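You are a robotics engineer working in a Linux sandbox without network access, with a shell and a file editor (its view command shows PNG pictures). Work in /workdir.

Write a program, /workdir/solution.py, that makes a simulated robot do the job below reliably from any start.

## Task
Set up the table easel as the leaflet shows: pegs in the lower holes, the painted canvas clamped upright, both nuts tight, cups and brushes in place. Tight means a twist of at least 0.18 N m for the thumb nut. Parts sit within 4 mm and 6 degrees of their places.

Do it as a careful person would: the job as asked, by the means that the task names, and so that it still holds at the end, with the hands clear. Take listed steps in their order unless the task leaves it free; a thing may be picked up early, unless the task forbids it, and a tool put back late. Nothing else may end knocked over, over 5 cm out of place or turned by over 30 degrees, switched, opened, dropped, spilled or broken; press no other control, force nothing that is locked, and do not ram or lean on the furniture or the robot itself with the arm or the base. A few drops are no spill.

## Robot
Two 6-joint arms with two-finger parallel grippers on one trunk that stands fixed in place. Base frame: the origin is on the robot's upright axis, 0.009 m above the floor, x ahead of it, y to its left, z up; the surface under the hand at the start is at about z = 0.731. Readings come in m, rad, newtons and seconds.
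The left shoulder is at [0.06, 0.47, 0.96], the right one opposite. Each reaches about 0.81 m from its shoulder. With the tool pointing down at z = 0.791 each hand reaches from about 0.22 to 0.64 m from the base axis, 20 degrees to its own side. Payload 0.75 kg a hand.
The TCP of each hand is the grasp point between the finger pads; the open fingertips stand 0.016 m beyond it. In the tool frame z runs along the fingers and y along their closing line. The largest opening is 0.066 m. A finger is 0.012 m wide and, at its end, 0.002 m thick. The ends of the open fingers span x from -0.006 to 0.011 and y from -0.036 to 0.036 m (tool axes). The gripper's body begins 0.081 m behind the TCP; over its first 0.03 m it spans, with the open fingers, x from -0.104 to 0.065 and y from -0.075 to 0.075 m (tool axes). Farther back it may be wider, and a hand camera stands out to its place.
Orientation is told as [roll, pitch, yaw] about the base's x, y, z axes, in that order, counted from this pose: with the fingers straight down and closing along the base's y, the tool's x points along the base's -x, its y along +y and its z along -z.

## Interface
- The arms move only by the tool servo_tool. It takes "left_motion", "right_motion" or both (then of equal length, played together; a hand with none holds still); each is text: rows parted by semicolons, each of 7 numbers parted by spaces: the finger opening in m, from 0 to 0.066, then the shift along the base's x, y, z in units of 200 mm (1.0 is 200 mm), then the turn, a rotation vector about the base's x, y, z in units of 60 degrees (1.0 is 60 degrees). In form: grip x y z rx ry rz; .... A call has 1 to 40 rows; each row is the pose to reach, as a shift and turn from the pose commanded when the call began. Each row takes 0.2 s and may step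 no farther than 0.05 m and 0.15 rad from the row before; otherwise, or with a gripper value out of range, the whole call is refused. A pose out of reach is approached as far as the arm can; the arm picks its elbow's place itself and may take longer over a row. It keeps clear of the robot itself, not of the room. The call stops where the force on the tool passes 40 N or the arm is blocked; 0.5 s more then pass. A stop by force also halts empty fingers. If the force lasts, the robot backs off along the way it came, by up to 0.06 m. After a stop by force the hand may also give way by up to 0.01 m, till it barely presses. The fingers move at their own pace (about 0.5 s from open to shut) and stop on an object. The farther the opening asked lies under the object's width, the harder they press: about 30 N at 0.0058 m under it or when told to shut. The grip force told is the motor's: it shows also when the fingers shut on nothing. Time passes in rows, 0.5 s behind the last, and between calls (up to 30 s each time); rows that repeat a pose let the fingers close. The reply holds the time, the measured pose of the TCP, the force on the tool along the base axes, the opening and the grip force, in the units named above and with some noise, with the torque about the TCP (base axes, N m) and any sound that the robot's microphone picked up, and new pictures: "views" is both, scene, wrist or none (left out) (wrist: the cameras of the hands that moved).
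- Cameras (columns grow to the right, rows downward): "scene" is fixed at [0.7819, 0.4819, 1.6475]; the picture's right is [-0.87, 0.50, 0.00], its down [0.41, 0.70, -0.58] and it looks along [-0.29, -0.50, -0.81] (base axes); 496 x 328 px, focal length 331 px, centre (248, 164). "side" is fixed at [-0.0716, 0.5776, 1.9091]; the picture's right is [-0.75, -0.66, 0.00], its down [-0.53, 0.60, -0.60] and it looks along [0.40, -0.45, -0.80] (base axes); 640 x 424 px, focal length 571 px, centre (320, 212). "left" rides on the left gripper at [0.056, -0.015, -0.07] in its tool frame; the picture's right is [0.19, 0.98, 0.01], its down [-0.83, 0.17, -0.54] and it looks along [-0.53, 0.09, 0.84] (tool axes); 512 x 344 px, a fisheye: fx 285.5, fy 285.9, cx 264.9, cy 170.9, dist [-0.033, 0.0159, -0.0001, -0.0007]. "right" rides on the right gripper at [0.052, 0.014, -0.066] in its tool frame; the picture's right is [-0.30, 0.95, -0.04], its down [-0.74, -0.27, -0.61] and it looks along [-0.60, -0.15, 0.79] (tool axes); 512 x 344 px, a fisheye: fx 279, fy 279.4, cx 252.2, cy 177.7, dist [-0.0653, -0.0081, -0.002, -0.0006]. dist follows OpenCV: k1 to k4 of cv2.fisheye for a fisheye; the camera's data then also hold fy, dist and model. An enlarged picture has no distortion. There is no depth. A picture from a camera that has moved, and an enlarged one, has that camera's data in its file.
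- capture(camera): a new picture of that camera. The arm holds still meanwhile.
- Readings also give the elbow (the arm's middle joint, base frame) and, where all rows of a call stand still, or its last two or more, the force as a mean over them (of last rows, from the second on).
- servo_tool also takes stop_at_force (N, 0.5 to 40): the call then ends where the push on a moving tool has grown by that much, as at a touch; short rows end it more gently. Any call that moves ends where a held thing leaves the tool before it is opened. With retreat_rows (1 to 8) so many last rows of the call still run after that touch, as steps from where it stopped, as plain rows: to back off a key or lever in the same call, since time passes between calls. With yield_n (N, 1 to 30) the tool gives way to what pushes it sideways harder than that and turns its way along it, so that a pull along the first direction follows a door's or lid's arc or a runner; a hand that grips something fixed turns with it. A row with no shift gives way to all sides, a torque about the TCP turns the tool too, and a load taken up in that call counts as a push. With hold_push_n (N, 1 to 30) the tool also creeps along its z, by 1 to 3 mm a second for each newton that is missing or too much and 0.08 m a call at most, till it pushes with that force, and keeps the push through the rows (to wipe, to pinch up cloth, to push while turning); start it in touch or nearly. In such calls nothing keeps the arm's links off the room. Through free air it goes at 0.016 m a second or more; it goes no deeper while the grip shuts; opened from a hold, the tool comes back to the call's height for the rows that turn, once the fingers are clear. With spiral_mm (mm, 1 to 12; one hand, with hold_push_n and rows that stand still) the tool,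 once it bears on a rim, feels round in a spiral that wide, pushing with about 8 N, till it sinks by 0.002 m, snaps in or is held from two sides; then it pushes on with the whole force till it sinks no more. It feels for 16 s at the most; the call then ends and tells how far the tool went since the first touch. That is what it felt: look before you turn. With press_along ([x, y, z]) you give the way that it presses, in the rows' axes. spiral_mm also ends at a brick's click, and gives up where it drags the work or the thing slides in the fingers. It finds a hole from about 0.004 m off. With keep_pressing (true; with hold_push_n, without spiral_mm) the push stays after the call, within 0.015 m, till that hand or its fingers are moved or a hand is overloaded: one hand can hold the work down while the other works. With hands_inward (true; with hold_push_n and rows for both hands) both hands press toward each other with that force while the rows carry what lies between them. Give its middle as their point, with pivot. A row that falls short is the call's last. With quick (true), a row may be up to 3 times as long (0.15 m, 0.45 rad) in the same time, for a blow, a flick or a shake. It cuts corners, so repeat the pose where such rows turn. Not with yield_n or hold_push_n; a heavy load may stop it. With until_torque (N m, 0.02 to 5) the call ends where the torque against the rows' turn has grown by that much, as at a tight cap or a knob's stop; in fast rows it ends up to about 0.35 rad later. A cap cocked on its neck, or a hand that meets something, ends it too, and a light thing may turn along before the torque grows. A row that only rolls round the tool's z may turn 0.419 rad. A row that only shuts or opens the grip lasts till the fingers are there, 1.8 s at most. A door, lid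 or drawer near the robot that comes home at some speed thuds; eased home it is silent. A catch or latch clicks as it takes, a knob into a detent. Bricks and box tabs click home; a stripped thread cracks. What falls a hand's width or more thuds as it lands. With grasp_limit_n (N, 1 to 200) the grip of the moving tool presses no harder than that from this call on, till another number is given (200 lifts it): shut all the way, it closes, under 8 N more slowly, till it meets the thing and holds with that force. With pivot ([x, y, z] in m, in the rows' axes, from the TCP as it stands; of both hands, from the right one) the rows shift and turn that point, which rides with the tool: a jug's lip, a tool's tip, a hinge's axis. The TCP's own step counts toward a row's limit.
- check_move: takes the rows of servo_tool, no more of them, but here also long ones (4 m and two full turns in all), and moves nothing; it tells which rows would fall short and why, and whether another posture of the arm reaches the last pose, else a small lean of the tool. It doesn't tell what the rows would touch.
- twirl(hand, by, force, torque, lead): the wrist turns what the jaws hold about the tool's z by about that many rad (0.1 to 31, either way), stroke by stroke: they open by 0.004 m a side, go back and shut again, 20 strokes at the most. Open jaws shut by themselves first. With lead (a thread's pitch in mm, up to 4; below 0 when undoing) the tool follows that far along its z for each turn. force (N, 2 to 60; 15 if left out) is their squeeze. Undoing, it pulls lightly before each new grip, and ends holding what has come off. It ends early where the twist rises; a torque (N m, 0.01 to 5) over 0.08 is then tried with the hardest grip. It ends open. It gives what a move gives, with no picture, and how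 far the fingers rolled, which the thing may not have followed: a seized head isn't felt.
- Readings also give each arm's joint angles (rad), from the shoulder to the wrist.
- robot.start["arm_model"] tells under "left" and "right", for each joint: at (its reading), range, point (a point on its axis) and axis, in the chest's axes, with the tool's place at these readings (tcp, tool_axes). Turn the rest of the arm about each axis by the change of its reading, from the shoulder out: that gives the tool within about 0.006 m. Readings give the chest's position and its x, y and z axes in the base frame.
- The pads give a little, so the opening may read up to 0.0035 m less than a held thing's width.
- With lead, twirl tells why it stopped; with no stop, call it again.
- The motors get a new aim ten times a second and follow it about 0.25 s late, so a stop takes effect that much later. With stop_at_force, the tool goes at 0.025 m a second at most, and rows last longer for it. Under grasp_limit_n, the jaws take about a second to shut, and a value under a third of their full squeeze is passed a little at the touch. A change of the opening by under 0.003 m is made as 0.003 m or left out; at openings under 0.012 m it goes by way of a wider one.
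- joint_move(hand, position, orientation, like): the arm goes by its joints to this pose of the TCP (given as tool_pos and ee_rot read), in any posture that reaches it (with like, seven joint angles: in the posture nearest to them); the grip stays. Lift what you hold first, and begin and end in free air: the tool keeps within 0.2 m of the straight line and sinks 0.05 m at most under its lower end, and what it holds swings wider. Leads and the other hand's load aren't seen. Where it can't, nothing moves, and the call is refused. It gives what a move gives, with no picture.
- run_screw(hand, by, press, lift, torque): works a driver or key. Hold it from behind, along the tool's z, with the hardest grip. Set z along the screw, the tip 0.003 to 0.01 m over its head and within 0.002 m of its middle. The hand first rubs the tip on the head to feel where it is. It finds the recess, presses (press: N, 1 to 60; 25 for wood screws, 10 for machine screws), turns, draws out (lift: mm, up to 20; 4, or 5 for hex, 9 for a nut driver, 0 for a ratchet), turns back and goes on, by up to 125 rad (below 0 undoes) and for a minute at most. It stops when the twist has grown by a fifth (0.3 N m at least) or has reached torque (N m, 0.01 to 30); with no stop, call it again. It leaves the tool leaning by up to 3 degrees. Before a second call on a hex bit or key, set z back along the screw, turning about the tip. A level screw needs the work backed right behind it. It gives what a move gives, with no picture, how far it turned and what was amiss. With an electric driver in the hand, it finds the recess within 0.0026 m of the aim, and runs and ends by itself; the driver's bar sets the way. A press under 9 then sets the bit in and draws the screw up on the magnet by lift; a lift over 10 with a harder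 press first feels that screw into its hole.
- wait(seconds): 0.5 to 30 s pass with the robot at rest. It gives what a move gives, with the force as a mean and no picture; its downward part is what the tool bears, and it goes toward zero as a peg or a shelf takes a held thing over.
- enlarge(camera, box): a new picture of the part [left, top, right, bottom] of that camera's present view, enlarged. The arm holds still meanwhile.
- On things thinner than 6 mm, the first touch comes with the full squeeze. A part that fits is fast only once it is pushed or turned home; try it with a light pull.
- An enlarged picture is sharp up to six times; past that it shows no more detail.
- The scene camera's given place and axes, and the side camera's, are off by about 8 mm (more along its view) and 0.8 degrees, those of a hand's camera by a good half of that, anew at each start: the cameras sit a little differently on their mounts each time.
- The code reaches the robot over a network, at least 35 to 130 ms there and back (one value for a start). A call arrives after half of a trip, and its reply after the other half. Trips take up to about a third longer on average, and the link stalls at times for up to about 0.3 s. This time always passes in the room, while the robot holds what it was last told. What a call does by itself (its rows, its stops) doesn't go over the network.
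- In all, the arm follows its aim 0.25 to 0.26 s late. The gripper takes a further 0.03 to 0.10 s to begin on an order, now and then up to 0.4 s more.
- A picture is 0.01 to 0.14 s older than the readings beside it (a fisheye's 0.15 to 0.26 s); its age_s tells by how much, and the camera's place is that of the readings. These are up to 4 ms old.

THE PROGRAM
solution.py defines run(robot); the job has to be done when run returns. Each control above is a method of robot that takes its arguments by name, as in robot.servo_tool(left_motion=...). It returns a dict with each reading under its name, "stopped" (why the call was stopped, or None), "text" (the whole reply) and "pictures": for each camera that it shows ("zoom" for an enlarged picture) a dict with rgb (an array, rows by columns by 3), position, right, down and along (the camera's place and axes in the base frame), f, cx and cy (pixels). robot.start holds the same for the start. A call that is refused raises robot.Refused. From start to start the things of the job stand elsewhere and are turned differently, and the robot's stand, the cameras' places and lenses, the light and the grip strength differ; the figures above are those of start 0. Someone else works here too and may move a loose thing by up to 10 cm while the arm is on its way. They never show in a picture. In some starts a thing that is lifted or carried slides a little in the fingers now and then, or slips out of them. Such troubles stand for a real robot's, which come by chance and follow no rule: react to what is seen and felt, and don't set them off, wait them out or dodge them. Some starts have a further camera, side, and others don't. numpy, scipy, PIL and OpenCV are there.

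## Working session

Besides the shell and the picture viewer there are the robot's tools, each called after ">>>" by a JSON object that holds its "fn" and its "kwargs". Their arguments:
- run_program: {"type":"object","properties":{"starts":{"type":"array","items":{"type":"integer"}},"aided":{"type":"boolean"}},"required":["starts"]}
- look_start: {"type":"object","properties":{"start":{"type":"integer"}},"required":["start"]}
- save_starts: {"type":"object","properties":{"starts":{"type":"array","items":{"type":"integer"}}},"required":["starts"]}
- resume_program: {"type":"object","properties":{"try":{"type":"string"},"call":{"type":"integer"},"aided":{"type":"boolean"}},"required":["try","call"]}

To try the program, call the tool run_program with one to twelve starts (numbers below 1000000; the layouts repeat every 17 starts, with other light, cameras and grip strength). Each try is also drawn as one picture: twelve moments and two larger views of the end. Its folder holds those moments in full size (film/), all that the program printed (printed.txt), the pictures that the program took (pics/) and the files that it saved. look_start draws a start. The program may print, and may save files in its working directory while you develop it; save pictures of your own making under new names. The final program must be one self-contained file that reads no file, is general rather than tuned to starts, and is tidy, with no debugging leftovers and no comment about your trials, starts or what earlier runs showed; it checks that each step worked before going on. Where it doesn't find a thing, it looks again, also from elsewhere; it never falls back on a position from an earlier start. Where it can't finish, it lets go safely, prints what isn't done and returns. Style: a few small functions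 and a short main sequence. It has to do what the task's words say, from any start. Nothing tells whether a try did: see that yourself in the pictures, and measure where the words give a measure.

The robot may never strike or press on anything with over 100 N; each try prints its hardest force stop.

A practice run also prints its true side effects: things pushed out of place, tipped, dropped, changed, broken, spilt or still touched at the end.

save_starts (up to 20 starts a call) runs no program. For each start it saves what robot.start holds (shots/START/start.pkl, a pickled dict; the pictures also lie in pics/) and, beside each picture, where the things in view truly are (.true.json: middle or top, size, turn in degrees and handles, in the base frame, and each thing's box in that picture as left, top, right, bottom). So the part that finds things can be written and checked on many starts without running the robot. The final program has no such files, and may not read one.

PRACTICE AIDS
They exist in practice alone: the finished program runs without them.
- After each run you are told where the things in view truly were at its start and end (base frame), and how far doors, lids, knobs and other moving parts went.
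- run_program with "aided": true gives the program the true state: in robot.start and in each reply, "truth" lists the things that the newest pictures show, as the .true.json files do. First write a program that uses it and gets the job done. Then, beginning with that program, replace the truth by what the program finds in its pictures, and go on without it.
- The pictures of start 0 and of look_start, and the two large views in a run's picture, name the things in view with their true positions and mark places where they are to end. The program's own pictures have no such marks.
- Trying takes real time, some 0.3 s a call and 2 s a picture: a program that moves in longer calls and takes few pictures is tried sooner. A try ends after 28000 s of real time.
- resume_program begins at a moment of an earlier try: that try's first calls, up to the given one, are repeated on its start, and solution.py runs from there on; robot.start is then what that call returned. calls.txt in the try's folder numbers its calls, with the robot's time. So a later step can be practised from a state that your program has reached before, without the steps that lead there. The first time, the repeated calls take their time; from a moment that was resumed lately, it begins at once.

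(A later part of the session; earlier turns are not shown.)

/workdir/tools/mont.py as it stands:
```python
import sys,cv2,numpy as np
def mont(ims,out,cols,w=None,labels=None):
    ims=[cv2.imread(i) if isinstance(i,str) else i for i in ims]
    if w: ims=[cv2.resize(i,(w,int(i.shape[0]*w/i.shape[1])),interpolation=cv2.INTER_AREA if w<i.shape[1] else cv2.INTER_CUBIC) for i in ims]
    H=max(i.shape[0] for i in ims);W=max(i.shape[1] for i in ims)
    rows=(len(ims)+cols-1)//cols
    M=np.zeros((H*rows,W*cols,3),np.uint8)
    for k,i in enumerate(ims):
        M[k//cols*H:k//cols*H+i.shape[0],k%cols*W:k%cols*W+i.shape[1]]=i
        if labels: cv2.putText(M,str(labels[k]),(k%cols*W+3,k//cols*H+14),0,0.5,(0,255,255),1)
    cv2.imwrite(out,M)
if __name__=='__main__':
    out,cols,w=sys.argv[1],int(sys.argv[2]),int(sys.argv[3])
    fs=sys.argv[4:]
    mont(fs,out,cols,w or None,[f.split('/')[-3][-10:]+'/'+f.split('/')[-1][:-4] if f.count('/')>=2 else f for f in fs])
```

```bash
cd /workdir && cat src/f_bench.py
```

```text
# ---------------------------------------------------------------- the bench

class Trouble(Exception):
    """A step did not work out."""


TABLE_GUESS = 0.742
OVERVIEWS = [((0.36, 0.10, 0.42), (0.40, 0.0)), ((0.30, 0.08, 0.40), (0.33, -0.03)), ((0.38, 0.16, 0.40), (0.46, 0.03))]


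def slab(low, high, at=np.eye(4)):
    return Thing("furniture", Shape().solid(np.divide(low, MM), np.divide(high, MM)), at)


def surroundings(mat):
    """What stands round the mat: the table, the wall, a cloth and the leaflet."""
    return [slab((-0.21, -0.7, -0.3), (0.7, 0.9, -0.006), mat), slab((-0.8, -1, -0.3), (0.7, -0.65, 1), mat),
            slab((0.16, -0.7, -0.1), (0.45, -0.42, 0.1), mat),
            slab((0, -0.2, -0.1), (0.2, 0.27, 0.31), mat @ hinge(1, 25 * DEG, (0.185, 0, -0.006)))]


class Seat(Thing):
    """Where a part goes on the base. It comes down its own z by depth (mm); mark is what it has to meet."""

    def __init__(self, name, base, at, depth, mark=BASE, play=2.5, leans=(0,), aside=0, forces=(0, 10)):
        super().__init__(name, SHAPES[name], at)
        self.holder, self.depth, self.mark, self.play, self.leans = base, depth * MM, mark, play * MM, np.array(leans) * DEG
        self.mark_name, self.forces = "base" if mark is BASE else "upright", forces
        self.seat, self.hover = self, np.array([0, -aside, depth + 14]) * MM
        self.risk = 4 if name == "peg" and not depth else 2     # of setting a part down here on its way

    def bears(self, part):
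        """Whether the part lies in this seat."""
        limits = np.array({"canvas": (3.5, 4.5, 4), "peg": (4.5, 4.5, 2.5)}.get(part.name, (4.5, 4.5, 3.5))) * MM
        there = inverse(self.pose) @ part.pose
        there[2, 3] -= np.clip(there[2, 3], -THREAD * (part.name == "nut"), 0)
        return (abs(there[:3, 3]) < limits).all() and there[2, 2] > np.cos(6 * DEG)


def mm(x, y, z, axes=None):
    return pose(np.array([x, y, z]) * MM, axes)


def leaflet_steps(base):
    feet = [socket @ mm(0, 0, SOCKET_FLOOR) for socket in SOCKETS]
    middle = feet[0] @ mm(60, 0, 0)
    posts = [Shape().join(SHAPES["upright"], foot) for foot in feet]
    both = Shape().join(posts[0], np.eye(4)).join(posts[1], np.eye(4))
    peg = mm(0, 9, PEG_HOLES[0], turn(X * 90 * DEG))
    return [*(Seat("upright", base, foot, 33.7, play=1.4, forces=(0, 10, 22)) for foot in feet),
            Seat("cross rail", base, middle @ mm(0, 0, 35.4), STUD_TIP - 35.4, both),
            *(Seat("peg", base, foot @ peg, 16, post, play=1.4, forces=(0,)) for foot, post in zip(feet, posts)),
            Seat("ledge", base, middle @ mm(0, -10, 65.5), STUD_TIP - 65.5, both),
            Seat("canvas", base, middle @ mm(0, -15.2, 78.5), 7, both, leans=(2, 6, 10), aside=10, forces=(0,)),
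            Seat("clamp", base, middle @ mm(0, -6.5, 172.5), STUD_TIP - 172.5, both),
            Seat("head rail", base, middle @ mm(0, 0, SHOULDER), STUD_TIP - SHOULDER, both),
            *(Seat("nut", base, foot @ mm(0, 0, STUD_TIP - 4), 4, post, play=1.4, forces=(0,)) for foot, post in zip(feet, posts)),
            *(Seat("cup", base, mm(*place, PLATE - CUP_DEPTH), CUP_DEPTH, play=1.4) for place in CUP_PLACES),
            *(Seat(name, base, mm(*place, PLATE - BRUSH_DEPTH), BRUSH_DEPTH, play=1.4) for name, place in BRUSH_PLACES.items())]


class Bench:
    """Both arms and what is known of the things before them."""

    def __init__(self, robot):
        reply = dict(robot.start)
        self.arms = [Arm(robot, name, reply) for name in ("left", "right")]
        self.floor = TABLE_GUESS
        self.unexplored = [slab((0.2, -1, 0), (1, 1, self.floor + 0.15)), slab((0.5, -1, 0), (1, 1, self.floor + 0.26)),
                           slab((0.15, -1, 0), (1, -0.56, 2))]
        self.furniture = [slab((-0.3, -0.7, 0), (0.175, 0.7, 0.838)), slab((-0.3, -0.7, 0), (0.13, 0.7, 1))]
        self.base, self.mat = Thing("base", BASE, np.eye(4)), None
        self.things, self.sightings, self.last_seen = [], [], {}
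        self.chance, self.mishaps = np.random.default_rng(0), (Trouble, robot.Refused)

    def other(self, arm):
        return self.arms[arm is self.arms[0]]

    def arm_for(self, thing):
        """The arm on a thing's side, with the other one out of its way."""
        arm = self.arms[int(thing.pose[1, 3] < 0)]
        self.park(self.other(arm))
        return arm

    def loads(self, arm):
        return [thing for thing in self.things if thing.holder is arm]

    def fitted(self, name):
        return next(thing for thing in self.things if thing.name == name and thing.fitted)

    def lose(self, part):
        self.last_seen[part.name] = carry(part.pose, part.shape.middle)
        self.things.remove(part)

    def hand(self, arm):
        """Spheres that fill the hand and what it holds."""
        loads = [placed(shape_beads(thing.shape), thing.local) for thing in self.loads(arm)]
        return np.vstack([hand_beads(arm, arm.opening)] + loads)

    def body(self, arm):
        return arm_beads(arm, arm.joints, hand_beads(arm, arm.reading("width")))

    def obstacles(self, arm):
        things = [thing for thing in self.things if thing.holder is not arm]
        return Obstacles(things + self.furniture + self.unexplored, self.body(self.other(arm)))

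    def round_about(self, part):
        return Obstacles([thing for thing in self.things if thing is not part] + self.furniture)

    def free_spots(self, part):
        """Places on the mat away from everything but the part, the roomiest first."""
        spots = carry(self.mat.pose, np.mgrid[-150:151:15, -375:376:15, 0:1].reshape(3, -1).T * MM)
        room = Obstacles([thing for thing in self.things if thing is not part]).gap(np.insert(spots + Z * 0.03, 3, 0, 1)[:, None])
        level = cdist(spots, carry(self.mat.pose, MAT.rows[MAT.rows[:, 2] > 0.01, :3])).min(1) > 0.03
        return spots[[k for k in np.argsort(-room) if level[k] and room[k] > 0.035]]

    def stands(self, part):
        """Places where a small part can be set down to be taken anew."""
        if part.name not in SMALL:
            return []
        holes = [Seat("peg", self.base, mm(*place, PLATE - BRUSH_DEPTH), BRUSH_DEPTH) for place in BRUSH_PLACES.values() if part.name == "peg"]
        plate = [Seat(part.name, self.base, mm(x, y, PLATE), 0) for x in (0, -78, 90) for y in (-56, 56)]
        spots = self.free_spots(part)
        mat = [Seat(part.name, None, pose(spot), 0) for y in (0, -0.15, 0.15) for spot in spots[abs(spots[:, 1] - y) < 0.08][:1]]
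        return holes + plate + mat

    def go(self, arm, goal):
        """Move through free air. A load is kept back from the table's edge if that can be done."""
        obstacles, hand = self.obstacles(arm), self.hand(arm)

        def gaps(joints, loads=()):
            over_mat = [inverse(self.mat.pose) @ arm.tool_at(joints) @ load.local @ pose(load.shape.middle) for load in loads]
            return np.stack([obstacles.gap(arm_beads(arm, joints, hand))] + [at[:, 0, 3] + 0.13 for at in over_mat], 1)

        path = route(arm, goal, functools.partial(gaps, loads=self.loads(arm)), self.chance) or route(arm, goal, gaps, self.chance)
        if not path or not arm.travel(path):
            raise Trouble(f"the {arm.name} arm did not get through")

    def park(self, arm):
        joints = arm.solve(pose((0.27, 0.04 + 0.48 * arm.side, self.floor + 0.34), TOOL_DOWN))
        if abs(joints - arm.joints).max() > 0.3:
            self.go(arm, joints)

    def overview(self, arm):
        """Wide pictures of the middle of the table, from high up."""
        self.park(self.other(arm))
        views = []
        for eye, target in OVERVIEWS:
            mirror, up = np.array([1, arm.side, 1]), Z * self.floor
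            self.go(arm, arm.solve(sighting_pose(arm, eye * mirror + up, np.r_[target, 0] * mirror + up)))
            views.append(arm.picture())
        return views

    def zoom(self, arm, points):
        arm.lens.pose = arm.pose @ arm.mount
        view = arm.picture(box_around(arm.lens, points))
        for sphere in self.body(self.other(arm)):
            radius = 1.2 * view.focus[0] * sphere[3] / norm(sphere[:3] - view.pose[:3, 3])
            cv2.circle(view.free, np.clip(view.pixels(sphere[:3]), -9999, 9999).astype(int).tolist(), int(radius), 0, -1)
        if self.mat:
            self.balance(view)
        return view

    def balance(self, view):
        """Take the mat's colour, as this camera shows it, as the view's measure for colours."""
        places = carry(self.mat.pose, np.mgrid[-160:161:8, -390:391:8, 0:1].reshape(3, -1).T * MM)
        pixels = view.pixels(places[Obstacles(self.things).gap(np.insert(places, 3, 0, 1)[:, None]) > 0.015])
        pixels = pixels[view.shows(pixels)]
        if len(pixels) > 300:
            view.arm.casts.append(np.median(chroma(sample(view.blurred(1), pixels)), 0))
        view.cast = np.median(view.arm.casts or [view.cast], 0)

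    def look(self, arm, points, subjects=(), earlier=(), steep=0.4):
        """An enlarged picture of some points, from a place with a free sight that differs from the earlier views'."""
        target, count = points.mean(0), 6000
        outward = unit(self.chance.normal(size=(count, 3)) + 2 * steep * Z)
        far = 0.13 + 0.26 * self.chance.uniform(size=count) ** 2
        eyes = target + outward * (far[:, None] + 0.4 * norm(np.ptp(points, axis=0)))
        joints = arm.solve(sighting_pose(arm, eyes, target, self.chance.uniform(-np.pi, np.pi, count)))
        cost = norm((joints - arm.joints) * (1, 1, 1, 0.4, 0.5, 0.3)) + 25 * np.maximum(far - 0.2, 0)
        cost += 8 * np.maximum(steep - outward[:, 2], 0) / (1.4 - steep)
        for view in earlier:
            cost += 4 * (outward @ unit(view.pose[:3, 3] - target)) ** 4
        near = np.flatnonzero(leeway(joints) > 0.08)
        near = near[cost[near].argsort()]
        near = near[self.obstacles(arm).gap(arm_beads(arm, joints[near], self.hand(arm))) > 0.025][:120]
        if not len(near):
            raise Trouble(f"the {arm.name} camera has no place to look from")
        rays = points[:, None] + np.geomspace(0.06, 1, 16)[:, None] * (eyes[near, None, None] - points[:, None])
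        covers = Obstacles([thing for thing in self.things if thing not in subjects] + self.furniture, self.body(self.other(arm)))
        hidden = (covers.gap(np.insert(rays, 3, 0, -1)) < 2 * MM).mean(1)
        self.go(arm, joints[near[(cost[near] + 6 * hidden).argmin()]])
        return self.zoom(arm, points)

    def look_twice(self, arm, points, subjects):
        first = self.look(arm, points, subjects)
        return [first, self.look(arm, points, subjects, [first])]

    def refit(self, thing, views, spread, about=None, reach=5 * MM, tries=1, slides=()):
        """Fit a thing anew in some views, with the other things as what may hide it.

        Further guesses come from the slides (poses in its own frame) and, while the fit is poor, from chance."""
        covers = [(other.shape, other.pose) for other in self.things
                  if other is not thing and norm(other.pose[:3, 3] - thing.pose[:3, 3]) < 0.3] + [(MAT, shifted(self.mat.pose, -Z * 2 * MM))]
        about = thing.pose if about is None else about
        fit_from = functools.partial(Fit, views, thing.shape, spread=spread, frame=about, covers=covers, reach=reach, slack=1)

        def worth(fit):
            return fit.merit - 0.01 * norm(twist_to(np.eye(4), inverse(about) @ fit.pose @ inverse(thing.pose) @ about) / spread)

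        best = max((fit_from(thing.pose @ slide) for slide in [np.eye(4), *slides]), key=worth)
        for attempt in range(1, tries):
            if best.support > 0.76:
                break
            start, share = (thing.pose, 1) if attempt % 2 else (best.pose, 0.5)
            step = self.chance.normal(size=6) * spread * 1.5 * (self.chance.uniform(size=6) < share)
            guess = about @ nudged(np.eye(4), step) @ inverse(about) @ start
            best = max(best, fit_from(fit_from(guess, reach=2 * reach).pose), key=worth)
        return best

    def register(self, views, seat, part):
        """Shift the views' cameras so that each sees the seat's mark just where the model has it."""
        covers = [(thing.shape, thing.pose) for thing in self.things if thing is part or thing.name != seat.mark_name]
        for view in views:
            fit = Fit([view], seat.mark, self.base.pose, [0.002, 0.002, 0.0005] + [1e-4] * 3, view.pose, covers, 4 * MM)
            if fit.support > 0.4:
                view.pose = shifted(view.pose, self.base.pose[:3, 3] - fit.pose[:3, 3])
            trust = fit.knowledge[:3, :3] * (fit.support > 0.4) + np.eye(3) / (1.5 * MM) ** 2
            view.doubt = np.linalg.inv(trust) + np.eye(3) * (np.interp(fit.support, (0.4, 0.75), (1.2, 0.3)) * MM) ** 2

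    def find_base(self, arm):
        """Make sure where the base stands now."""
        for attempt in range(3):
            view = self.look(arm, self.base.corners(0.02 + 0.04 * attempt) * (1, 1, 0) + Z * (self.floor + 0.03), [self.base])
            fit = self.refit(self.base, [view], ON_TABLE)
            if fit.support < 0.6:
                found = search_base(view, self.base.pose[:3, 3], 0.13, yaw_of(self.base.pose) + np.arange(-30, 31, 2) * DEG)
                self.base.pose = flat_pose(*found.pose[:2, 3], self.base.pose[2, 3], yaw_of(found.pose))
                fit = self.refit(self.base, [view], ON_TABLE)
            if fit.support > 0.6:
                self.base.pose = fit.pose
                return
        raise Trouble("the base is not to be seen")

    def sight_base(self, view, span):
        """Fit the base in a view and keep the result for the calibration."""
        fit = search_base(view, self.base.pose[:3, 3], span, yaw_of(self.base.pose) + np.arange(-6, 7, 2) * DEG)
        if fit.support > 0.62 and fit.count > 330:
            self.sightings.append((view, inverse(view.pose) @ fit.pose, fit.knowledge))

    def calibrate(self):
        self.base.pose = calibrate(self.arms, self.sightings, self.base.pose)
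        self.floor = self.base.pose[2, 3] - FEET * MM
        for view, _, _ in self.sightings:
            view.pose = view.arm.camera_for(view.told_joints)

    def varied_postures(self, arm, count):
        """Postures that differ as much as they can and all show the base."""
        chance, target = np.random.default_rng(1), carry(self.base.pose, (0, 0, 0.03))
        tools = [sighting_pose(arm, target + unit(chance.normal(size=3) * 0.8 + Z) * chance.uniform(0.28, 0.33),
                               target + self.base.pose[:3, 0] * chance.uniform(-0.04, 0.04), chance.uniform(-np.pi, np.pi))
                 for _ in range(1500)]
        joints = arm.solve([tool for tool in tools if tool[2, 2] < -0.3])
        joints = joints[leeway(joints) > 0.1]
        joints = joints[self.obstacles(arm).gap(arm_beads(arm, joints, self.hand(arm))) > 0.04]
        chosen, weights = [arm.joints], (2, 2, 2, 1, 1.5, 0.5)
        for _ in range(count):
            chosen.append(joints[cdist(joints * weights, np.array(chosen) * weights).min(1).argmax()])
        return sorted(chosen[1:], key=lambda q: q[5])

    def survey(self):
        """Find the base, and calibrate the arms by looking at it from many sides."""
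        views = self.overview(self.arms[0]) + self.overview(self.arms[1])
        fit = max((search_base(view, np.array([0.45, 0, self.floor]), 0.25, np.arange(0, 360, 3) * DEG)
                   for view in views[::2]), key=lambda fit: fit.support ** 2 * min(fit.count, 600))
        self.base.pose = fit.pose
        for view in views:
            self.sight_base(view, 0.06)
        self.calibrate()
        corners = np.array([(x, y, 0.02) for x in (-0.15, 0.15) for y in (-0.08, 0.08)])
        for arm in self.arms[::-1]:
            self.park(self.other(arm))
            for joints in self.varied_postures(arm, 5):
                self.go(arm, joints)
                self.sight_base(self.zoom(arm, carry(self.base.pose, corners)), 0.03)
                self.calibrate()
        self.furnish([view for view, _, _ in self.sightings])

    def furnish(self, views):
        fit = search_mat(views, np.r_[self.base.pose[:2, 3], self.floor])
        if fit.support < 0.4:
            raise Trouble("the project board is not to be seen")
        self.mat, self.things = Thing("mat", MAT, fit.pose), [self.base]
        self.furniture = [self.mat] + self.furniture + surroundings(fit.pose)
        self.unexplored = [slab((-0.2, -0.6, 0), (0.4, 0.5, 0.125), fit.pose), slab((0.02, -0.2, 0), (0.4, 0.25, 0.24), fit.pose)]
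        for view in views * 2:
            self.balance(view)

    def scan(self, places):
        """Overlapping pictures of the table round some places, from above."""
        views = []
        for place in sorted(places, key=lambda place: -place[1]):
            square = slab((-0.11, -0.11, 0), (0.11, 0.11, 0), pose((*place, self.floor + 0.02)))
            views.append(self.look(self.arm_for(square), square.corners(0), self.things + self.furniture, views[-1:], steep=0.93))
        return views
```

```bash
cd /workdir && cat src/h_skills.py
```

```text
# ---------------------------------------------------------------- handling

IN_HAND = [0.003, 0.001, 0.003, 0.003, 0.15, 0.003]
SHIFT_ONLY = [0.002] * 3 + [0.002] * 3
GRIP_FORCE = {"cup": 15, "canvas": 25}
LOOSE_GRIP = 7                  # a tighter one may wedge an upright in its holder
SIDEWAYS = [mm(size, 0, 0) for size in (6, -6, 13, -13)]
SLIDES = SIDEWAYS + [mm(0, 0, size) for size in (6, -6, 13, -13)]
PROBES = {"upright": 2, "canvas": 2, "peg": 4}      # tries at a seat before looking anew: these parts may swivel in the fingers
LEAD_INS = {"cross rail": 34, "ledge": 34, "clamp": 40}         # these are not pressed before they are past the shoulders
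PUSH = 0.06                     # how far a part is swept at a time
EMPTY = 3 * MM                  # shut fingers that are nearer than this hold nothing


def round_point(centre, radius):
    return centre + np.vstack([np.eye(3), -np.eye(3)]) * radius


def update(bench, part, views, spread, passable=1, **options):
    """Fit a part anew. It stays as it was known if the views show next to nothing of it, or give a passable fit only."""
    fit = bench.refit(part, views, spread, **options)
    if fit.support > 0.5:
        part.pose = fit.pose
    elif fit.count > 25 and fit.merit < passable:
        raise Trouble(f"the {part.name} is not where it should be")


def search_hold(bench, part):
    """Look at the whole of a held part, in case that it has slid or swivelled far in the fingers."""
    pad = inverse(part.local) @ pose(PAD)
    swivels = pad @ hinge(1, np.arange(-36, 37, 9) * DEG) @ inverse(pad)
    drops = np.arange(-0.009, min(part.shape.rows[:, 2].max() - pad[2, 3], 0.07), 0.009)
    views = bench.look_twice(bench.other(part.holder), np.vstack([part.corners(margin) for margin in (0, 0.005, 0.035)]), [part])
    fit = bench.refit(part, views, np.multiply(IN_HAND, (4, 1, 4, 1, 2, 1)), part.pose @ pad, 8 * MM,
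                      slides=[swivel @ pose(-Z * drop) for swivel in swivels for drop in drops])
    if fit.support > 0.6:
        part.pose = fit.pose


def update_hold(bench, part, views):
    """See how a part sits in the fingers, in which it may have slid. If that stays unclear, lay it down to take it anew."""
    arm = part.holder
    check_hold(arm, part)
    if part.failures > 1 and part.name not in SMALL:
        search_hold(bench, part)
    try:
        update(bench, part, views + [arm.picture()], IN_HAND, about=arm.pose @ pose(PAD), tries=24, slides=SLIDES)
    except Trouble:
        if part.failures > 1:
            lay_down(bench, arm, part)
            part.tumbled = True
        raise


def holds(arm, width):
    return width - 0.005 < arm.reading("width") < width + 0.01


def take(bench, arm, part, grip, at):
    """Close the fingers on a part. at is the pose that it has in this grip."""
    turned = inverse(part.pose) @ at
    arm.opening = grip.opening
    if part.holder not in bench.arms:
        bench.park(bench.other(arm))
    bench.go(arm, arm.solve(at @ grip.tool @ STAND_OFF))
    update(bench, part, [bench.zoom(arm, part.corners(0.012))], [0.002] * 3 + [0.012] * 3, passable=0.44, tries=4)
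    shift = carry(inverse(at @ grip.tool) @ part.pose @ turned @ grip.tool, PAD) - PAD
    goal = at @ grip.tool @ pose(np.clip(shift / MM, (-1.5, -3, -1), (1.5, 3, 1)) * MM)
    arm.slide(shifted(goal @ pose(-Z * 0.004), Z * MM))
    arm.settle(goal, goal[:3, 2], PAD, 0.8 * MM, tries=4)
    giver, force = part.holder, GRIP_FORCE.get(part.name, 200)
    arm.grip(0, grasp_limit_n=LOOSE_GRIP if part.name == "upright" and not giver else force)
    if not holds(arm, grip.width) or not (giver in bench.arms or lift(arm, shifted(goal, part.way_out()), force)):
        let_go(arm, grip.opening)
        raise Trouble(f"the fingers did not get the {part.name}")
    part.holder, part.local, part.seat = arm, inverse(grip.tool), None
    if giver in bench.arms:
        let_go(giver)
        bench.park(giver)
    check_hold(arm, part)


def lift(arm, goal, force):
    """Tells whether what the hand holds came free."""
    arm.slide(goal)
    arm.grip(0, grasp_limit_n=force)
    return norm(twist_to(arm.pose, goal)[:3]) < 0.015


def let_go(arm, opening=None):
    arm.relax()
    arm.grip(opening or min(float(arm.reading("width")) + RELEASE + 1 * MM, WIDE_OPEN))
    arm.slide(arm.pose @ STAND_OFF)


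def empty_handed(arm):
    return arm.opening > 0 or arm.reading("width") < EMPTY


def check_hold(arm, part):
    if empty_handed(arm):
        raise Trouble(f"the {part.name} has slipped from the fingers")


def line_up(bench, arm, part, seat, at):
    """Bring the part before its seat, and let the other hand's camera measure the one against the other."""
    other = bench.other(arm)
    at = inverse(bench.base.pose) @ at
    bench.find_base(other)
    at = bench.base.pose @ at
    bench.park(other)
    poised = shifted(at, seat.pose[:3, :3] @ seat.hover)
    bench.go(arm, arm.solve(poised @ inverse(part.local)))
    mouth = seat.pose @ pose(Z * (seat.depth + 0.008))
    points = np.vstack([round_point(carry(mouth, (x, 0, 0)), 0.028) for x in ((-0.06, 0.06) if part.name in RAILS + ("canvas",) else (0,))])
    views = bench.look_twice(other, points, [part] + [thing for thing in bench.things if thing.name == seat.mark_name])
    update_hold(bench, part, views)
    slip = twist_to(poised, part.pose)
    if abs(slip[:3] @ seat.pose[:3, 2]) > 0.012 or norm(np.cross(slip[3:], seat.pose[:3, 2])) > 8 * DEG:
        raise Trouble(f"the {part.name} has moved too far in the fingers for this plan")
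    views.append(bench.zoom(arm, points))
    bench.register(views, seat, part)
    update(bench, part, views, SHIFT_ONLY, reach=3 * MM)
    bench.park(other)
    return at


class Descent:
    """A held part's way into its seat. Places are told in the seat's axes, from where the part is to end."""

    def __init__(self, arm, part, seat, at):
        self.arm, self.part, self.seat, self.at = arm, part, seat, at
        self.axes, self.width = seat.pose[:3, :3], arm.reading("width")

    @property
    def place(self):
        return (self.part.pose[:3, 3] - self.at[:3, 3]) @ self.axes

    @property
    def entered(self):
        return self.seat.depth - self.place[2]

    def tool(self, aside, height):
        return shifted(self.at, self.axes @ np.r_[aside, height]) @ inverse(self.part.local)

    def move(self, aside, height, force=0, step=0.004):
        self.arm.bear(-self.axes[:, 2] * force, self.part.pose[:3, 3])
        self.arm.slide(self.tool(aside, height), step)
        if not holds(self.arm, self.width):     # the fingers may have slid off onto something else
            let_go(self.arm)
        check_hold(self.arm, self.part)
        return self.place[2]

    def poise(self, aside, height):
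        """Tells whether the part got there unhindered."""
        self.move(aside, height + 4 * MM)
        self.arm.settle(self.tool(aside, height), -self.axes[:, 2], self.part.local[:3, 3], 0.45 * self.seat.play)
        return self.place[2] < height + 3 * MM

    def sink(self, aside, force=0):
        """Go down in stages for as long as the part follows. Tells whether it got to the bottom."""
        while self.place[2] > -1 * MM:
            before = self.place[2]
            stage = 0.016 if 0.02 < before < self.seat.depth - 0.03 else 0.007
            height = np.clip(before - stage, -4 * MM, self.seat.depth - 4 * MM)
            if before - self.move(aside, height, force) < 2 * MM or self.entered < 1.5 * MM:
                break
        return self.place[2] < min(3 * MM, 1.5 * MM + self.seat.depth / 4) or not self.seat.depth

    def run(self):
        """Where the part catches, lift it a little and try to one side."""
        height = self.seat.depth
        for aside in search_pattern(self.seat.play, PROBES.get(self.part.name, 7), 137 * self.part.failures):
            if not self.poise(aside, height + 3 * MM) and self.seat.depth:
                break
            for force in self.seat.forces:
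                if self.sink(aside, force):
                    return
                if self.entered < LEAD_INS.get(self.part.name, 5) * MM:
                    break
            height = self.place[2] if self.entered > 5 * MM else self.seat.depth
        self.move(self.place[:2], self.seat.depth + 5 * MM, step=0.01)
        self.move(self.seat.hover[:2], self.seat.hover[2])
        raise Trouble(f"the {self.part.name} sticks")


def search_pattern(step, count, start=0):
    """Places in a plane: the middle, then round it."""
    angles = (start + np.array([0, 120, 240, 180, 300, 60][:count - 1])) * DEG
    return np.vstack([(0, 0), step * np.c_[np.cos(angles), np.sin(angles)]])


def set_down(bench, arm, part, seat, at):
    if seat.depth:
        at = line_up(bench, arm, part, seat, at)
    else:
        bench.go(arm, arm.solve(shifted(at, seat.hover) @ inverse(part.local)))
    Descent(arm, part, seat, at).run()
    part.holder, part.local, part.seat = seat.holder, seat.local, seat
    let_go(arm)


def misplacement(bench, arm, part, seat):
    """How far the part is seen to lie from its seat, in the seat's axes."""
    guesses = dict(slides=SIDEWAYS) if part.fitted else dict(slides=SLIDES, tries=16)
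    for enough in (0.66, 0.58, 0.5):
        views = bench.look_twice(arm, part.corners(0.018), [part])
        bench.register(views, seat, part)
        fit = bench.refit(part, views, LOOSE, **guesses)
        if fit.support > enough:
            part.pose = fit.pose
            return carry(inverse(seat.pose), fit.pose[:3, 3])
        bench.find_base(arm)
    bench.lose(part)
    raise Trouble(f"the {part.name} has not stayed in its place")


def confirm(bench, arm, part, seat):
    """See that the part is in its seat. If it seems not to be, the base may have shifted."""
    for last in (False, True):
        misplacement(bench, arm, part, seat)
        if seat.bears(part):
            part.local = seat.local
            return
        seen = part.pose
        bench.find_base(arm)
        part.pose = seen if last else seat.pose
    raise Trouble(f"the {part.name} does not sit right")


def lay_down(bench, arm, part, away_from=Z):
    """Put a held part on a free spot of the mat within easy reach, standing as usual if the hand can do that."""
    obstacles, above = bench.round_about(part), pose(Z * 0.04)
    turns = hinge(2, bench.chance.permutation(12) * 30 * DEG)
    spots = sorted(bench.free_spots(part)[::4], key=lambda spot: (norm(spot - away_from) < 0.14, norm(spot - arm.shoulder) > 0.53))
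    choices = np.vstack([pose(spot) @ turns @ lie @ spin for lie in lies(part.name) for spin in spins(part.name, 4) for spot in spots])
    choices = choices[obstacles.gap(placed(shape_beads(part.shape), pose(Z * 0.016) @ choices)) > 8 * MM]
    tools = choices @ inverse(part.local)
    series = pose(Z * 3 * MM) @ np.stack([above @ tools, tools, tools @ STAND_OFF], 1)
    costs = strain(arm, series, obstacles, arm.reading("width") + ROOM)
    if not np.isfinite(costs).any():
        raise Trouble(f"there is no room to lay the {part.name} down")
    tool = tools[np.maximum(costs, 1.2).argmin()]
    bench.go(arm, arm.solve(above @ tool))
    arm.slide(shifted(tool, Z * 8 * MM))
    arm.slide(shifted(tool, -Z * MM), 0.003)
    part.pass_to(None)
    let_go(arm)


def move_aside(bench, thing, place):
    """Move a loose thing away from a place. Tells whether a hand could do that."""
    options = []
    for arm in bench.arms:
        grips = usable_grips(arm, thing.name, thing.fallen)
        options += [(cost + grip.cost, arm, grip, inverse(thing.pose) @ at)
                    for grip, cost, at in zip(grips, *pick_costs(arm, grips, thing, bench.round_about(thing)))]
    cost, arm, grip, turned = min(options, key=lambda option: option[0])
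    if np.isfinite(cost):
        locate(bench, thing)
        take(bench, arm, thing, grip, thing.pose @ turned)
        lay_down(bench, arm, thing, place)
    return np.isfinite(cost)


def pushes(bench, part, count=5000):
    """Series of tool poses that push a part along the table, and how poor a place each brings it to."""
    spheres, chance = placed(shape_beads(part.shape), part.pose), bench.chance
    steps = hinge(2, np.arange(24) * 15 * DEG)[:, :, 0] * PUSH
    swept = spheres + (0, 0, 0.012, 0) + steps[:, None, None] * np.array([0.25, 0.5, 0.75, 1])[:, None, None]
    ends = carry(part.pose, part.shape.middle) + steps[:, :3]
    room = Obstacles([thing for thing in bench.things if thing is not part]).gap(swept[:, -1])
    far = cdist(ends, [arm.shoulder for arm in bench.arms]).min(1)
    costs = 40 * (np.maximum(far, 0.5) - np.minimum(room, 0.06) - 3 * np.minimum(carry(inverse(bench.mat.pose), ends)[:, 0], -0.1))
    costs[bench.round_about(part).gap(swept).min(1) < 0] += 5
    way, touch = chance.integers(24, size=count), chance.choice(spheres[:, :3], count)
    tools = np.tile(np.eye(4), (count, 1, 1))
    tools[:, :3, :3] = facing(chance.normal(size=(count, 3)) * (0.8, 0.8, 0) - Z, chance.normal(size=(count, 3)))
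    tools[:, :3, 3] = touch - tools[:, :3, :3] @ PAD
    tools[:, 2, 3] = carry(part.pose, part.shape.rows[:, :3])[:, 2].min() + 4 * MM - (tools[:, 2, :3] @ FINGERTIP.T).min(1)
    series = np.stack([tools] * 5, 1)
    series[..., :3, 3] += steps[way, None, :3] * np.array([[-0.5], [-0.5], [0.2], [0.9], [0.8]]) + np.outer([1, 0, 0, 0, 1], Z * 0.04)
    clear = Obstacles([part]).gap(placed(hand_beads(bench.arms[0], 0), series[:, 1])) > 4 * MM
    return series[clear], (costs[way] + 400 * abs(np.cross(ends[way] - touch, steps[way, :3])[:, 2]))[clear]


def sweep(bench, part):
    """With shut fingers, push a part toward more room and easier reach. Tells whether a hand could do that."""
    series, costs = pushes(bench, part)
    costs = costs + [strain(arm, series, bench.round_about(part), 0) for arm in bench.arms]
    if not np.isfinite(costs).any():
        return False
    side, best = np.unravel_index(costs.argmin(), costs.shape)
    arm, tools = bench.arms[side], series[best]
    bench.park(bench.other(arm))
    arm.grip(0)
    bench.go(arm, arm.solve(tools[0]))
    for tool in tools[1:]:
        arm.slide(tool, 0.005)
    part.pose = shifted(part.pose, PUSH * unit(tools[3, :3, 3] - tools[2, :3, 3]))
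    arm.opening = WIDE_OPEN / 2
    return True


def make_room(bench, part):
    """Get a part that is hard to take to a better place, or move the loose thing that stands most in the way."""
    def gap(thing):
        return Obstacles([thing]).gap(np.r_[place + Z * 0.08, 0][None])

    place = part.pose[:3, 3]
    if part.fallen and (move_aside(bench, part, place) or sweep(bench, part)):
        return
    loose = [thing for thing in bench.things if not thing.holder and thing not in (part, bench.base) and gap(thing) < 0.09]
    if not any(move_aside(bench, thing, place) for thing in sorted(loose, key=gap)) and (part.holder or not sweep(bench, part)):
        raise Trouble(f"no hand can get the {part.name} to its place")


def recover(bench):
    """After a mishap, take note of what the hands have lost."""
    for arm in bench.arms:
        if empty_handed(arm):
            for part in bench.loads(arm):
                bench.lose(part)
            arm.opening = arm.opening or WIDE_OPEN / 2


def fetch(bench, part, seat):
    """Take the part, and pass it on or set it down and take it anew, till a hand holds it fit for its seat."""
    for attempt in range(9):
        if part.holder not in bench.arms:
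            locate(bench, part)
        plan = Plan(bench, part, seat)
        arm, grip = plan.holds[plan.first]
        goal, at = plan.moves.get(plan.first, (None, None))
        if np.isinf(plan.cost) and part.holder in bench.arms:
            lay_down(bench, part.holder, part)
        elif np.isinf(plan.cost) or part.fallen and plan.cost > 9 + 2 * attempt:
            make_room(bench, part)
        elif part.holder is not arm:
            take(bench, arm, part, grip, plan.picks[plan.first])
        elif goal is seat:
            return arm, at
        elif isinstance(goal, Seat):
            set_down(bench, arm, part, goal, at)
        else:
            taker, grip = plan.holds[goal]
            bench.park(taker)
            bench.go(arm, arm.solve(at @ inverse(part.local)))
            update_hold(bench, part, bench.look_twice(taker, part.corners(0.012), [part]))
            take(bench, taker, part, grip, part.pose)
    raise Trouble(f"the {part.name} won't sit right in the hand")
```

```bash
cd /workdir && cat tools/dev_common.py tools/dev_setup.py tools/resume.py tools/lib.py tmp/u3.py | cut -c1-260; ls tmp | wc -l; ls -t tmp | head -20
```

```text
import pickle, time
np.set_printoptions(precision=2, suppress=True, linewidth=190)
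U6 = np.repeat([MM, DEG], 3)
LOG = open('log.txt', 'w')
def log(*a): print(*a, file=LOG, flush=True)
def pack(v):
    return dict(rgb=v.rgb, pose=v.pose, focus=v.focus, centre=v.centre, dist=v.dist, arm=v.arm.name, opening=v.opening, told=v.told_joints, mount=v.arm.mount, told_mount=v.arm.told_mount)
def arm_state(a): return dict(offsets=a.offsets, shoulder=a.shoulder, mount=a.mount, aim=a.aim, way=a.way, opening=a.opening, lagv=(a.lag.values, a.lag.doubt), sure=a.sure, casts=a.casts)
def true_pose(t): return flat_pose(*t['centre'][:2], t['foot_top_z'][0], t['yaw'] * DEG)
def kind_of(n): return {'easel upright':'upright','rest peg':'peg','picture ledge':'ledge','top clamp':'clamp','painted canvas':'canvas','dipper cup':'cup','thumb nut':'nut','easel base':'base'}.get(n,n.replace('stencil ',''))
class Counted:
    def __init__(s, robot, n=0): s.robot, s.n, s.start, s.talk = robot, n, robot.start, False
    def __getattr__(s, k):
        f = getattr(s.robot, k)
        if k == 'Refused': return f
        def call(**kw):
            s.n += 1; r = f(**kw)
            if r.get('truth'): s.truth = r['truth']
            if k not in ('capture', 'enlarge') and (r.get('stopped') or s.talk or any(l and not l.startswith(('left', 'right', 'chest', 'time', 'stops so far')) for l in r['text'].split('\n'))): 'torque grew' in str(r.get('stopped')) or log('CALL', s.n, k, [l[
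            return r
        return call
def resumed(robot):
    R = Counted(robot, STATE['call'])
    R.start = dict(robot.start, pictures={n: R.capture(camera=n)['pictures'][n] for n in ('left', 'right')})
    R.start.update({k: v for k, v in R.wait(seconds=.5).items() if k != 'pictures'})
    b = MAIN(R)
    for a, s in zip(b.arms, STATE['arms']): a.__dict__.update(s)
    for a in b.arms:
        if hasattr(a, 'lagv'): a.lag.values, a.lag.doubt = a.lagv
    if 'things' in STATE:
        load_state(b, STATE)
    else:
        tr = STATE['truth']; W = shifted(STATE['base'], -Z * FEET * MM) @ inverse(true_pose(tr[0]))
        b.base = Thing('base', BASE, STATE['base']); b.floor = b.base.pose[2, 3] - FEET * MM
        b.things = [b.base] + [Thing(kind_of(t['name']), SHAPES[kind_of(t['name'])], W @ true_pose(t)) for t in tr[1:]]
        b.furniture += [slab((0.2, -1, 0), (1, 1, b.floor)), slab((max(t.pose[0, 3] for t in b.things if t.name == 'upright') + .05, -.2, 0), (1, .2, 1.02))]
    return b
def load_state(b, S):
    mk = lambda n, boxes, local: Thing(n, BASE if n == 'base' else MAT if n == 'mat' else SHAPES[n] if n in SHAPES else shape_of(boxes), local)
    b.things = [mk(n, bx, l) for n, bx, l, h in S['things']]; b.furniture = [mk(n, bx, l) for n, bx, l in S['furniture']]
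    for t, (n, bx, l, h) in zip(b.things, S['things']): t.holder = None if h is None else (b.arms + b.things)[h]
    for t, f in zip(b.things, S.get('fitted', [t.holder is b.things[0] for t in b.things])): t.fitted = f
    b.base = b.things[0]; b.floor = S['floor']; b.__dict__.update(S.get('more', {})); b.unexplored = []
    if b.furniture[0].name != 'mat': b.furniture.insert(0, Thing('mat', MAT, flat_pose(.505, -.036, b.floor, -3 * DEG)))
    b.mat = b.furniture[0]
def shape_of(boxes): s = Shape(); s.boxes = [x[:2] for x in boxes]; return s
def save(b, tag):
    R = b.arms[0].robot
    pickle.dump(dict(call=R.n, arms=[arm_state(a) for a in b.arms], floor=b.floor, fitted=[t.fitted for t in b.things], things=[(t.name, t.shape.boxes, t.local, (b.arms + b.things).index(t.holder) if t.holder else None) for t in b.things], furniture=[(t.name, 
    log('STATE', tag, 'call', R.n, 'time', b.arms[0].reply['time_s'])
SHOTS = [0]
def show(views, items, tag):
    ims = []
    for v in views:
        im = v.rgb[..., ::-1].copy(); im[v.free == 0] = im[v.free == 0] * .8 + (40, 0, 0)
        for sh, T in items:
            eye = carry(inverse(T), v.pose[:3, 3]); p = sh.outline(eye)[0]; p = p[~sh.hides(eye, p)]
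            for u in v.pixels(carry(T, p)):
                if abs(u).max() < 3000: cv2.circle(im, tuple((u * 4).round().astype(int).tolist()), 3, (0, 255, 0), -1, cv2.LINE_AA, 2)
        ims.append(cv2.resize(im, (im.shape[1] * 440 // im.shape[0], 440), interpolation=cv2.INTER_AREA))
    SHOTS[0] += 1; cv2.imwrite(f'v{SHOTS[0]:03d}_{tag}.jpg'.replace(' ', ''), np.hstack(ims))
# usage: resume.py TRYDIR tag devfile...   builds solution.py for resuming
import sys,pickle,subprocess,glob
sys.path.insert(0,'/workdir/tools')
from embed import embed
d=glob.glob(f'/workdir/runs/{sys.argv[1]}*')[0]
if sys.argv[2]=='survey':
    S=pickle.load(open(d+'/survey.pkl','rb')); S={k:S[k] for k in('base','arms','truth')}; S['call']=85
else: S=pickle.load(open(f'{d}/state_{sys.argv[2]}.pkl','rb'))
embed(S); subprocess.run(['python','/workdir/tools/build.py','tools/dev_common.py','tmp/state.py','tools/dev_setup.py']+sys.argv[3:]); print('try',d.split('/')[-1],'call',S['call'])
import sys,glob,pickle,os,time
sys.path[:0]=['/workdir/tools']
for _f in sorted(glob.glob('/workdir/src/*.py')): exec(compile(open(_f).read(),_f,'exec'))
from mont import mont
np.set_printoptions(precision=2,suppress=True,linewidth=190)
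U6=np.repeat([MM,DEG],3)
class FakeRobot:
    Refused=RuntimeError
    def __init__(s,start): s.start=start
def fake(n=0): return FakeRobot(pickle.load(open(f'/workdir/shots/{n}/start.pkl','rb')))
def draw(v,items,scale=1,mask=True):
    im=v.rgb[...,::-1].copy()
    if mask: im[v.free==0]=im[v.free==0]*.7+(60,0,0)
    im=cv2.resize(im,None,fx=scale,fy=scale,interpolation=cv2.INTER_CUBIC)
    for sh,T in items:
        eye=carry(inverse(T),v.pose[:3,3]);p=sh.outline(eye)[0];p=p[~sh.hides(eye,p)]
        for u in v.pixels(carry(T,p)):
            if abs(u).max()<3000: cv2.circle(im,tuple(((u+.5)*scale*4-2).round().astype(int).tolist()),3,(0,255,0),-1,cv2.LINE_AA,2)
    return im
def true_pose(t): return flat_pose(*t['centre'][:2],t['foot_top_z'][0],t['yaw']*DEG)
def unpack(d):
    v=View(dict(rgb=d['rgb'],right=X,down=Y,along=Z,position=X,f=1,cx=0,cy=0));v.pose=d['pose'];v.focus=d['focus'];v.centre=d['centre'];v.dist=d['dist'];v.opening=d['opening'];v.told_joints=d['told'];v.name=d['arm'];v.mount=d['mount'];v.told_mount=d['told_moun
    mask_fingers(v,d['mount']);return v
def kind_of(n): return {'easel upright':'upright','rest peg':'peg','picture ledge':'ledge','top clamp':'clamp','painted canvas':'canvas','dipper cup':'cup','thumb nut':'nut','easel base':'base'}.get(n,n.replace('stencil ',''))

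def run_views(d,first=0,count=16,state='end'):
    import json
    S=pickle.load(open(f'{d}/state_{state}.pkl','rb')); n=int(d.split('start')[-1]); b=Bench(fake(n)); V=[]
    for a,s in zip(b.arms,S['arms']): a.__dict__.update(s)
    b.floor=S['floor']; cams=['left']*3+['right']*8+['left']*5
    for f,c in list(zip([f for f in sorted(glob.glob(d+'/pics/*.png'),key=lambda f:int(os.path.basename(f).split('_')[0])) if '/000_' not in f],cams))[first:first+count]:
        v=View(dict(json.load(open(f[:-3]+'json')),rgb=cv2.imread(f)[...,::-1])); a=b.arms['right' in c[:12]]
        v.arm,v.opening=a,.066; v.told_joints=joints_for(v.pose@inverse(a.told_mount),a.told_shoulder); v.pose=a.camera_for(v.told_joints); mask_fingers(v,a.mount); V.append(v)
    return b,V

def redo_survey(d):
    import json
    b=Bench(fake(int(d.split('start')[-1]))); V=[]; cams=['left']*3+['right']*8+['left']*5
    for f,c in zip([f for f in sorted(glob.glob(d+'/pics/*.png'),key=lambda f:int(os.path.basename(f).split('_')[0])) if '/000_' not in f],cams):
        v=View(dict(json.load(open(f[:-3]+'json')),rgb=cv2.imread(f)[...,::-1])); a=b.arms['right' in c[:12]]
        v.arm,v.opening=a,.066; v.told_joints=joints_for(v.pose@inverse(a.told_mount),a.told_shoulder); v.pose=a.camera_for(v.told_joints); mask_fingers(v,a.mount); V.append(v)
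    fit = max((search_base(view, np.array([0.45, 0, b.floor]), 0.25, np.arange(0, 360, 3) * DEG) for view in V[:6:2]), key=lambda fit: fit.support ** 2 * min(fit.count, 600))
    b.base.pose=fit.pose
    for v in V[:6]: b.sight_base(v,.06)
    b.calibrate()
    for v in V[6:]:
        v.pose=v.arm.camera_for(v.told_joints); b.sight_base(v,.03); b.calibrate()
    return b,V
exec(open('/workdir/tools/lib.py').read())
def load(f):
    D=pickle.load(open(f,'rb'))
    b=Bench(R0); b.mat=Thing('mat',MAT,D['mat']); b.things=[Thing(n,BASE if n=='base' else SHAPES[n],p) for n,p in D['things']]
    th=Thing(D['name'],SHAPES.get(D['name'],BASE),D['pose']); V=[]
    for d in D['views']:
        v=unpack(d); v.free=d['free']; v.cast=d['cast']; v.doubt=d['doubt']; V.append(v)
    return D,b,th,V
R0=fake(0)
if __name__=='__main__':
  out=[]
  for f in sorted(glob.glob('runs/059_*/fit*.pkl')+glob.glob('runs/060_*/fit*.pkl')):
    D,b,th,V=load(f)
    if D['tag']!='update_hold': continue
    th.pose=D['result']; fit=b.refit(th,V,*D['a'],about=D['k']['about'],reach=3*MM)
    out.append((round(fit.accord,2),round(fit.support,2),f[14:-4],D['name']))
  out.sort(); print(len(out)); print('; '.join(' '.join(map(str,o)) for o in out[:60]))
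93
src_068
state.py
ks.py
m.png
sheet.py
src_066
e3.py
o2.txt
o1.txt
u4.py
u3.py
e2.py
e1.py
src_059
u2.py
u1.py
p5.py
p4.py
p3.py
exp.py
```

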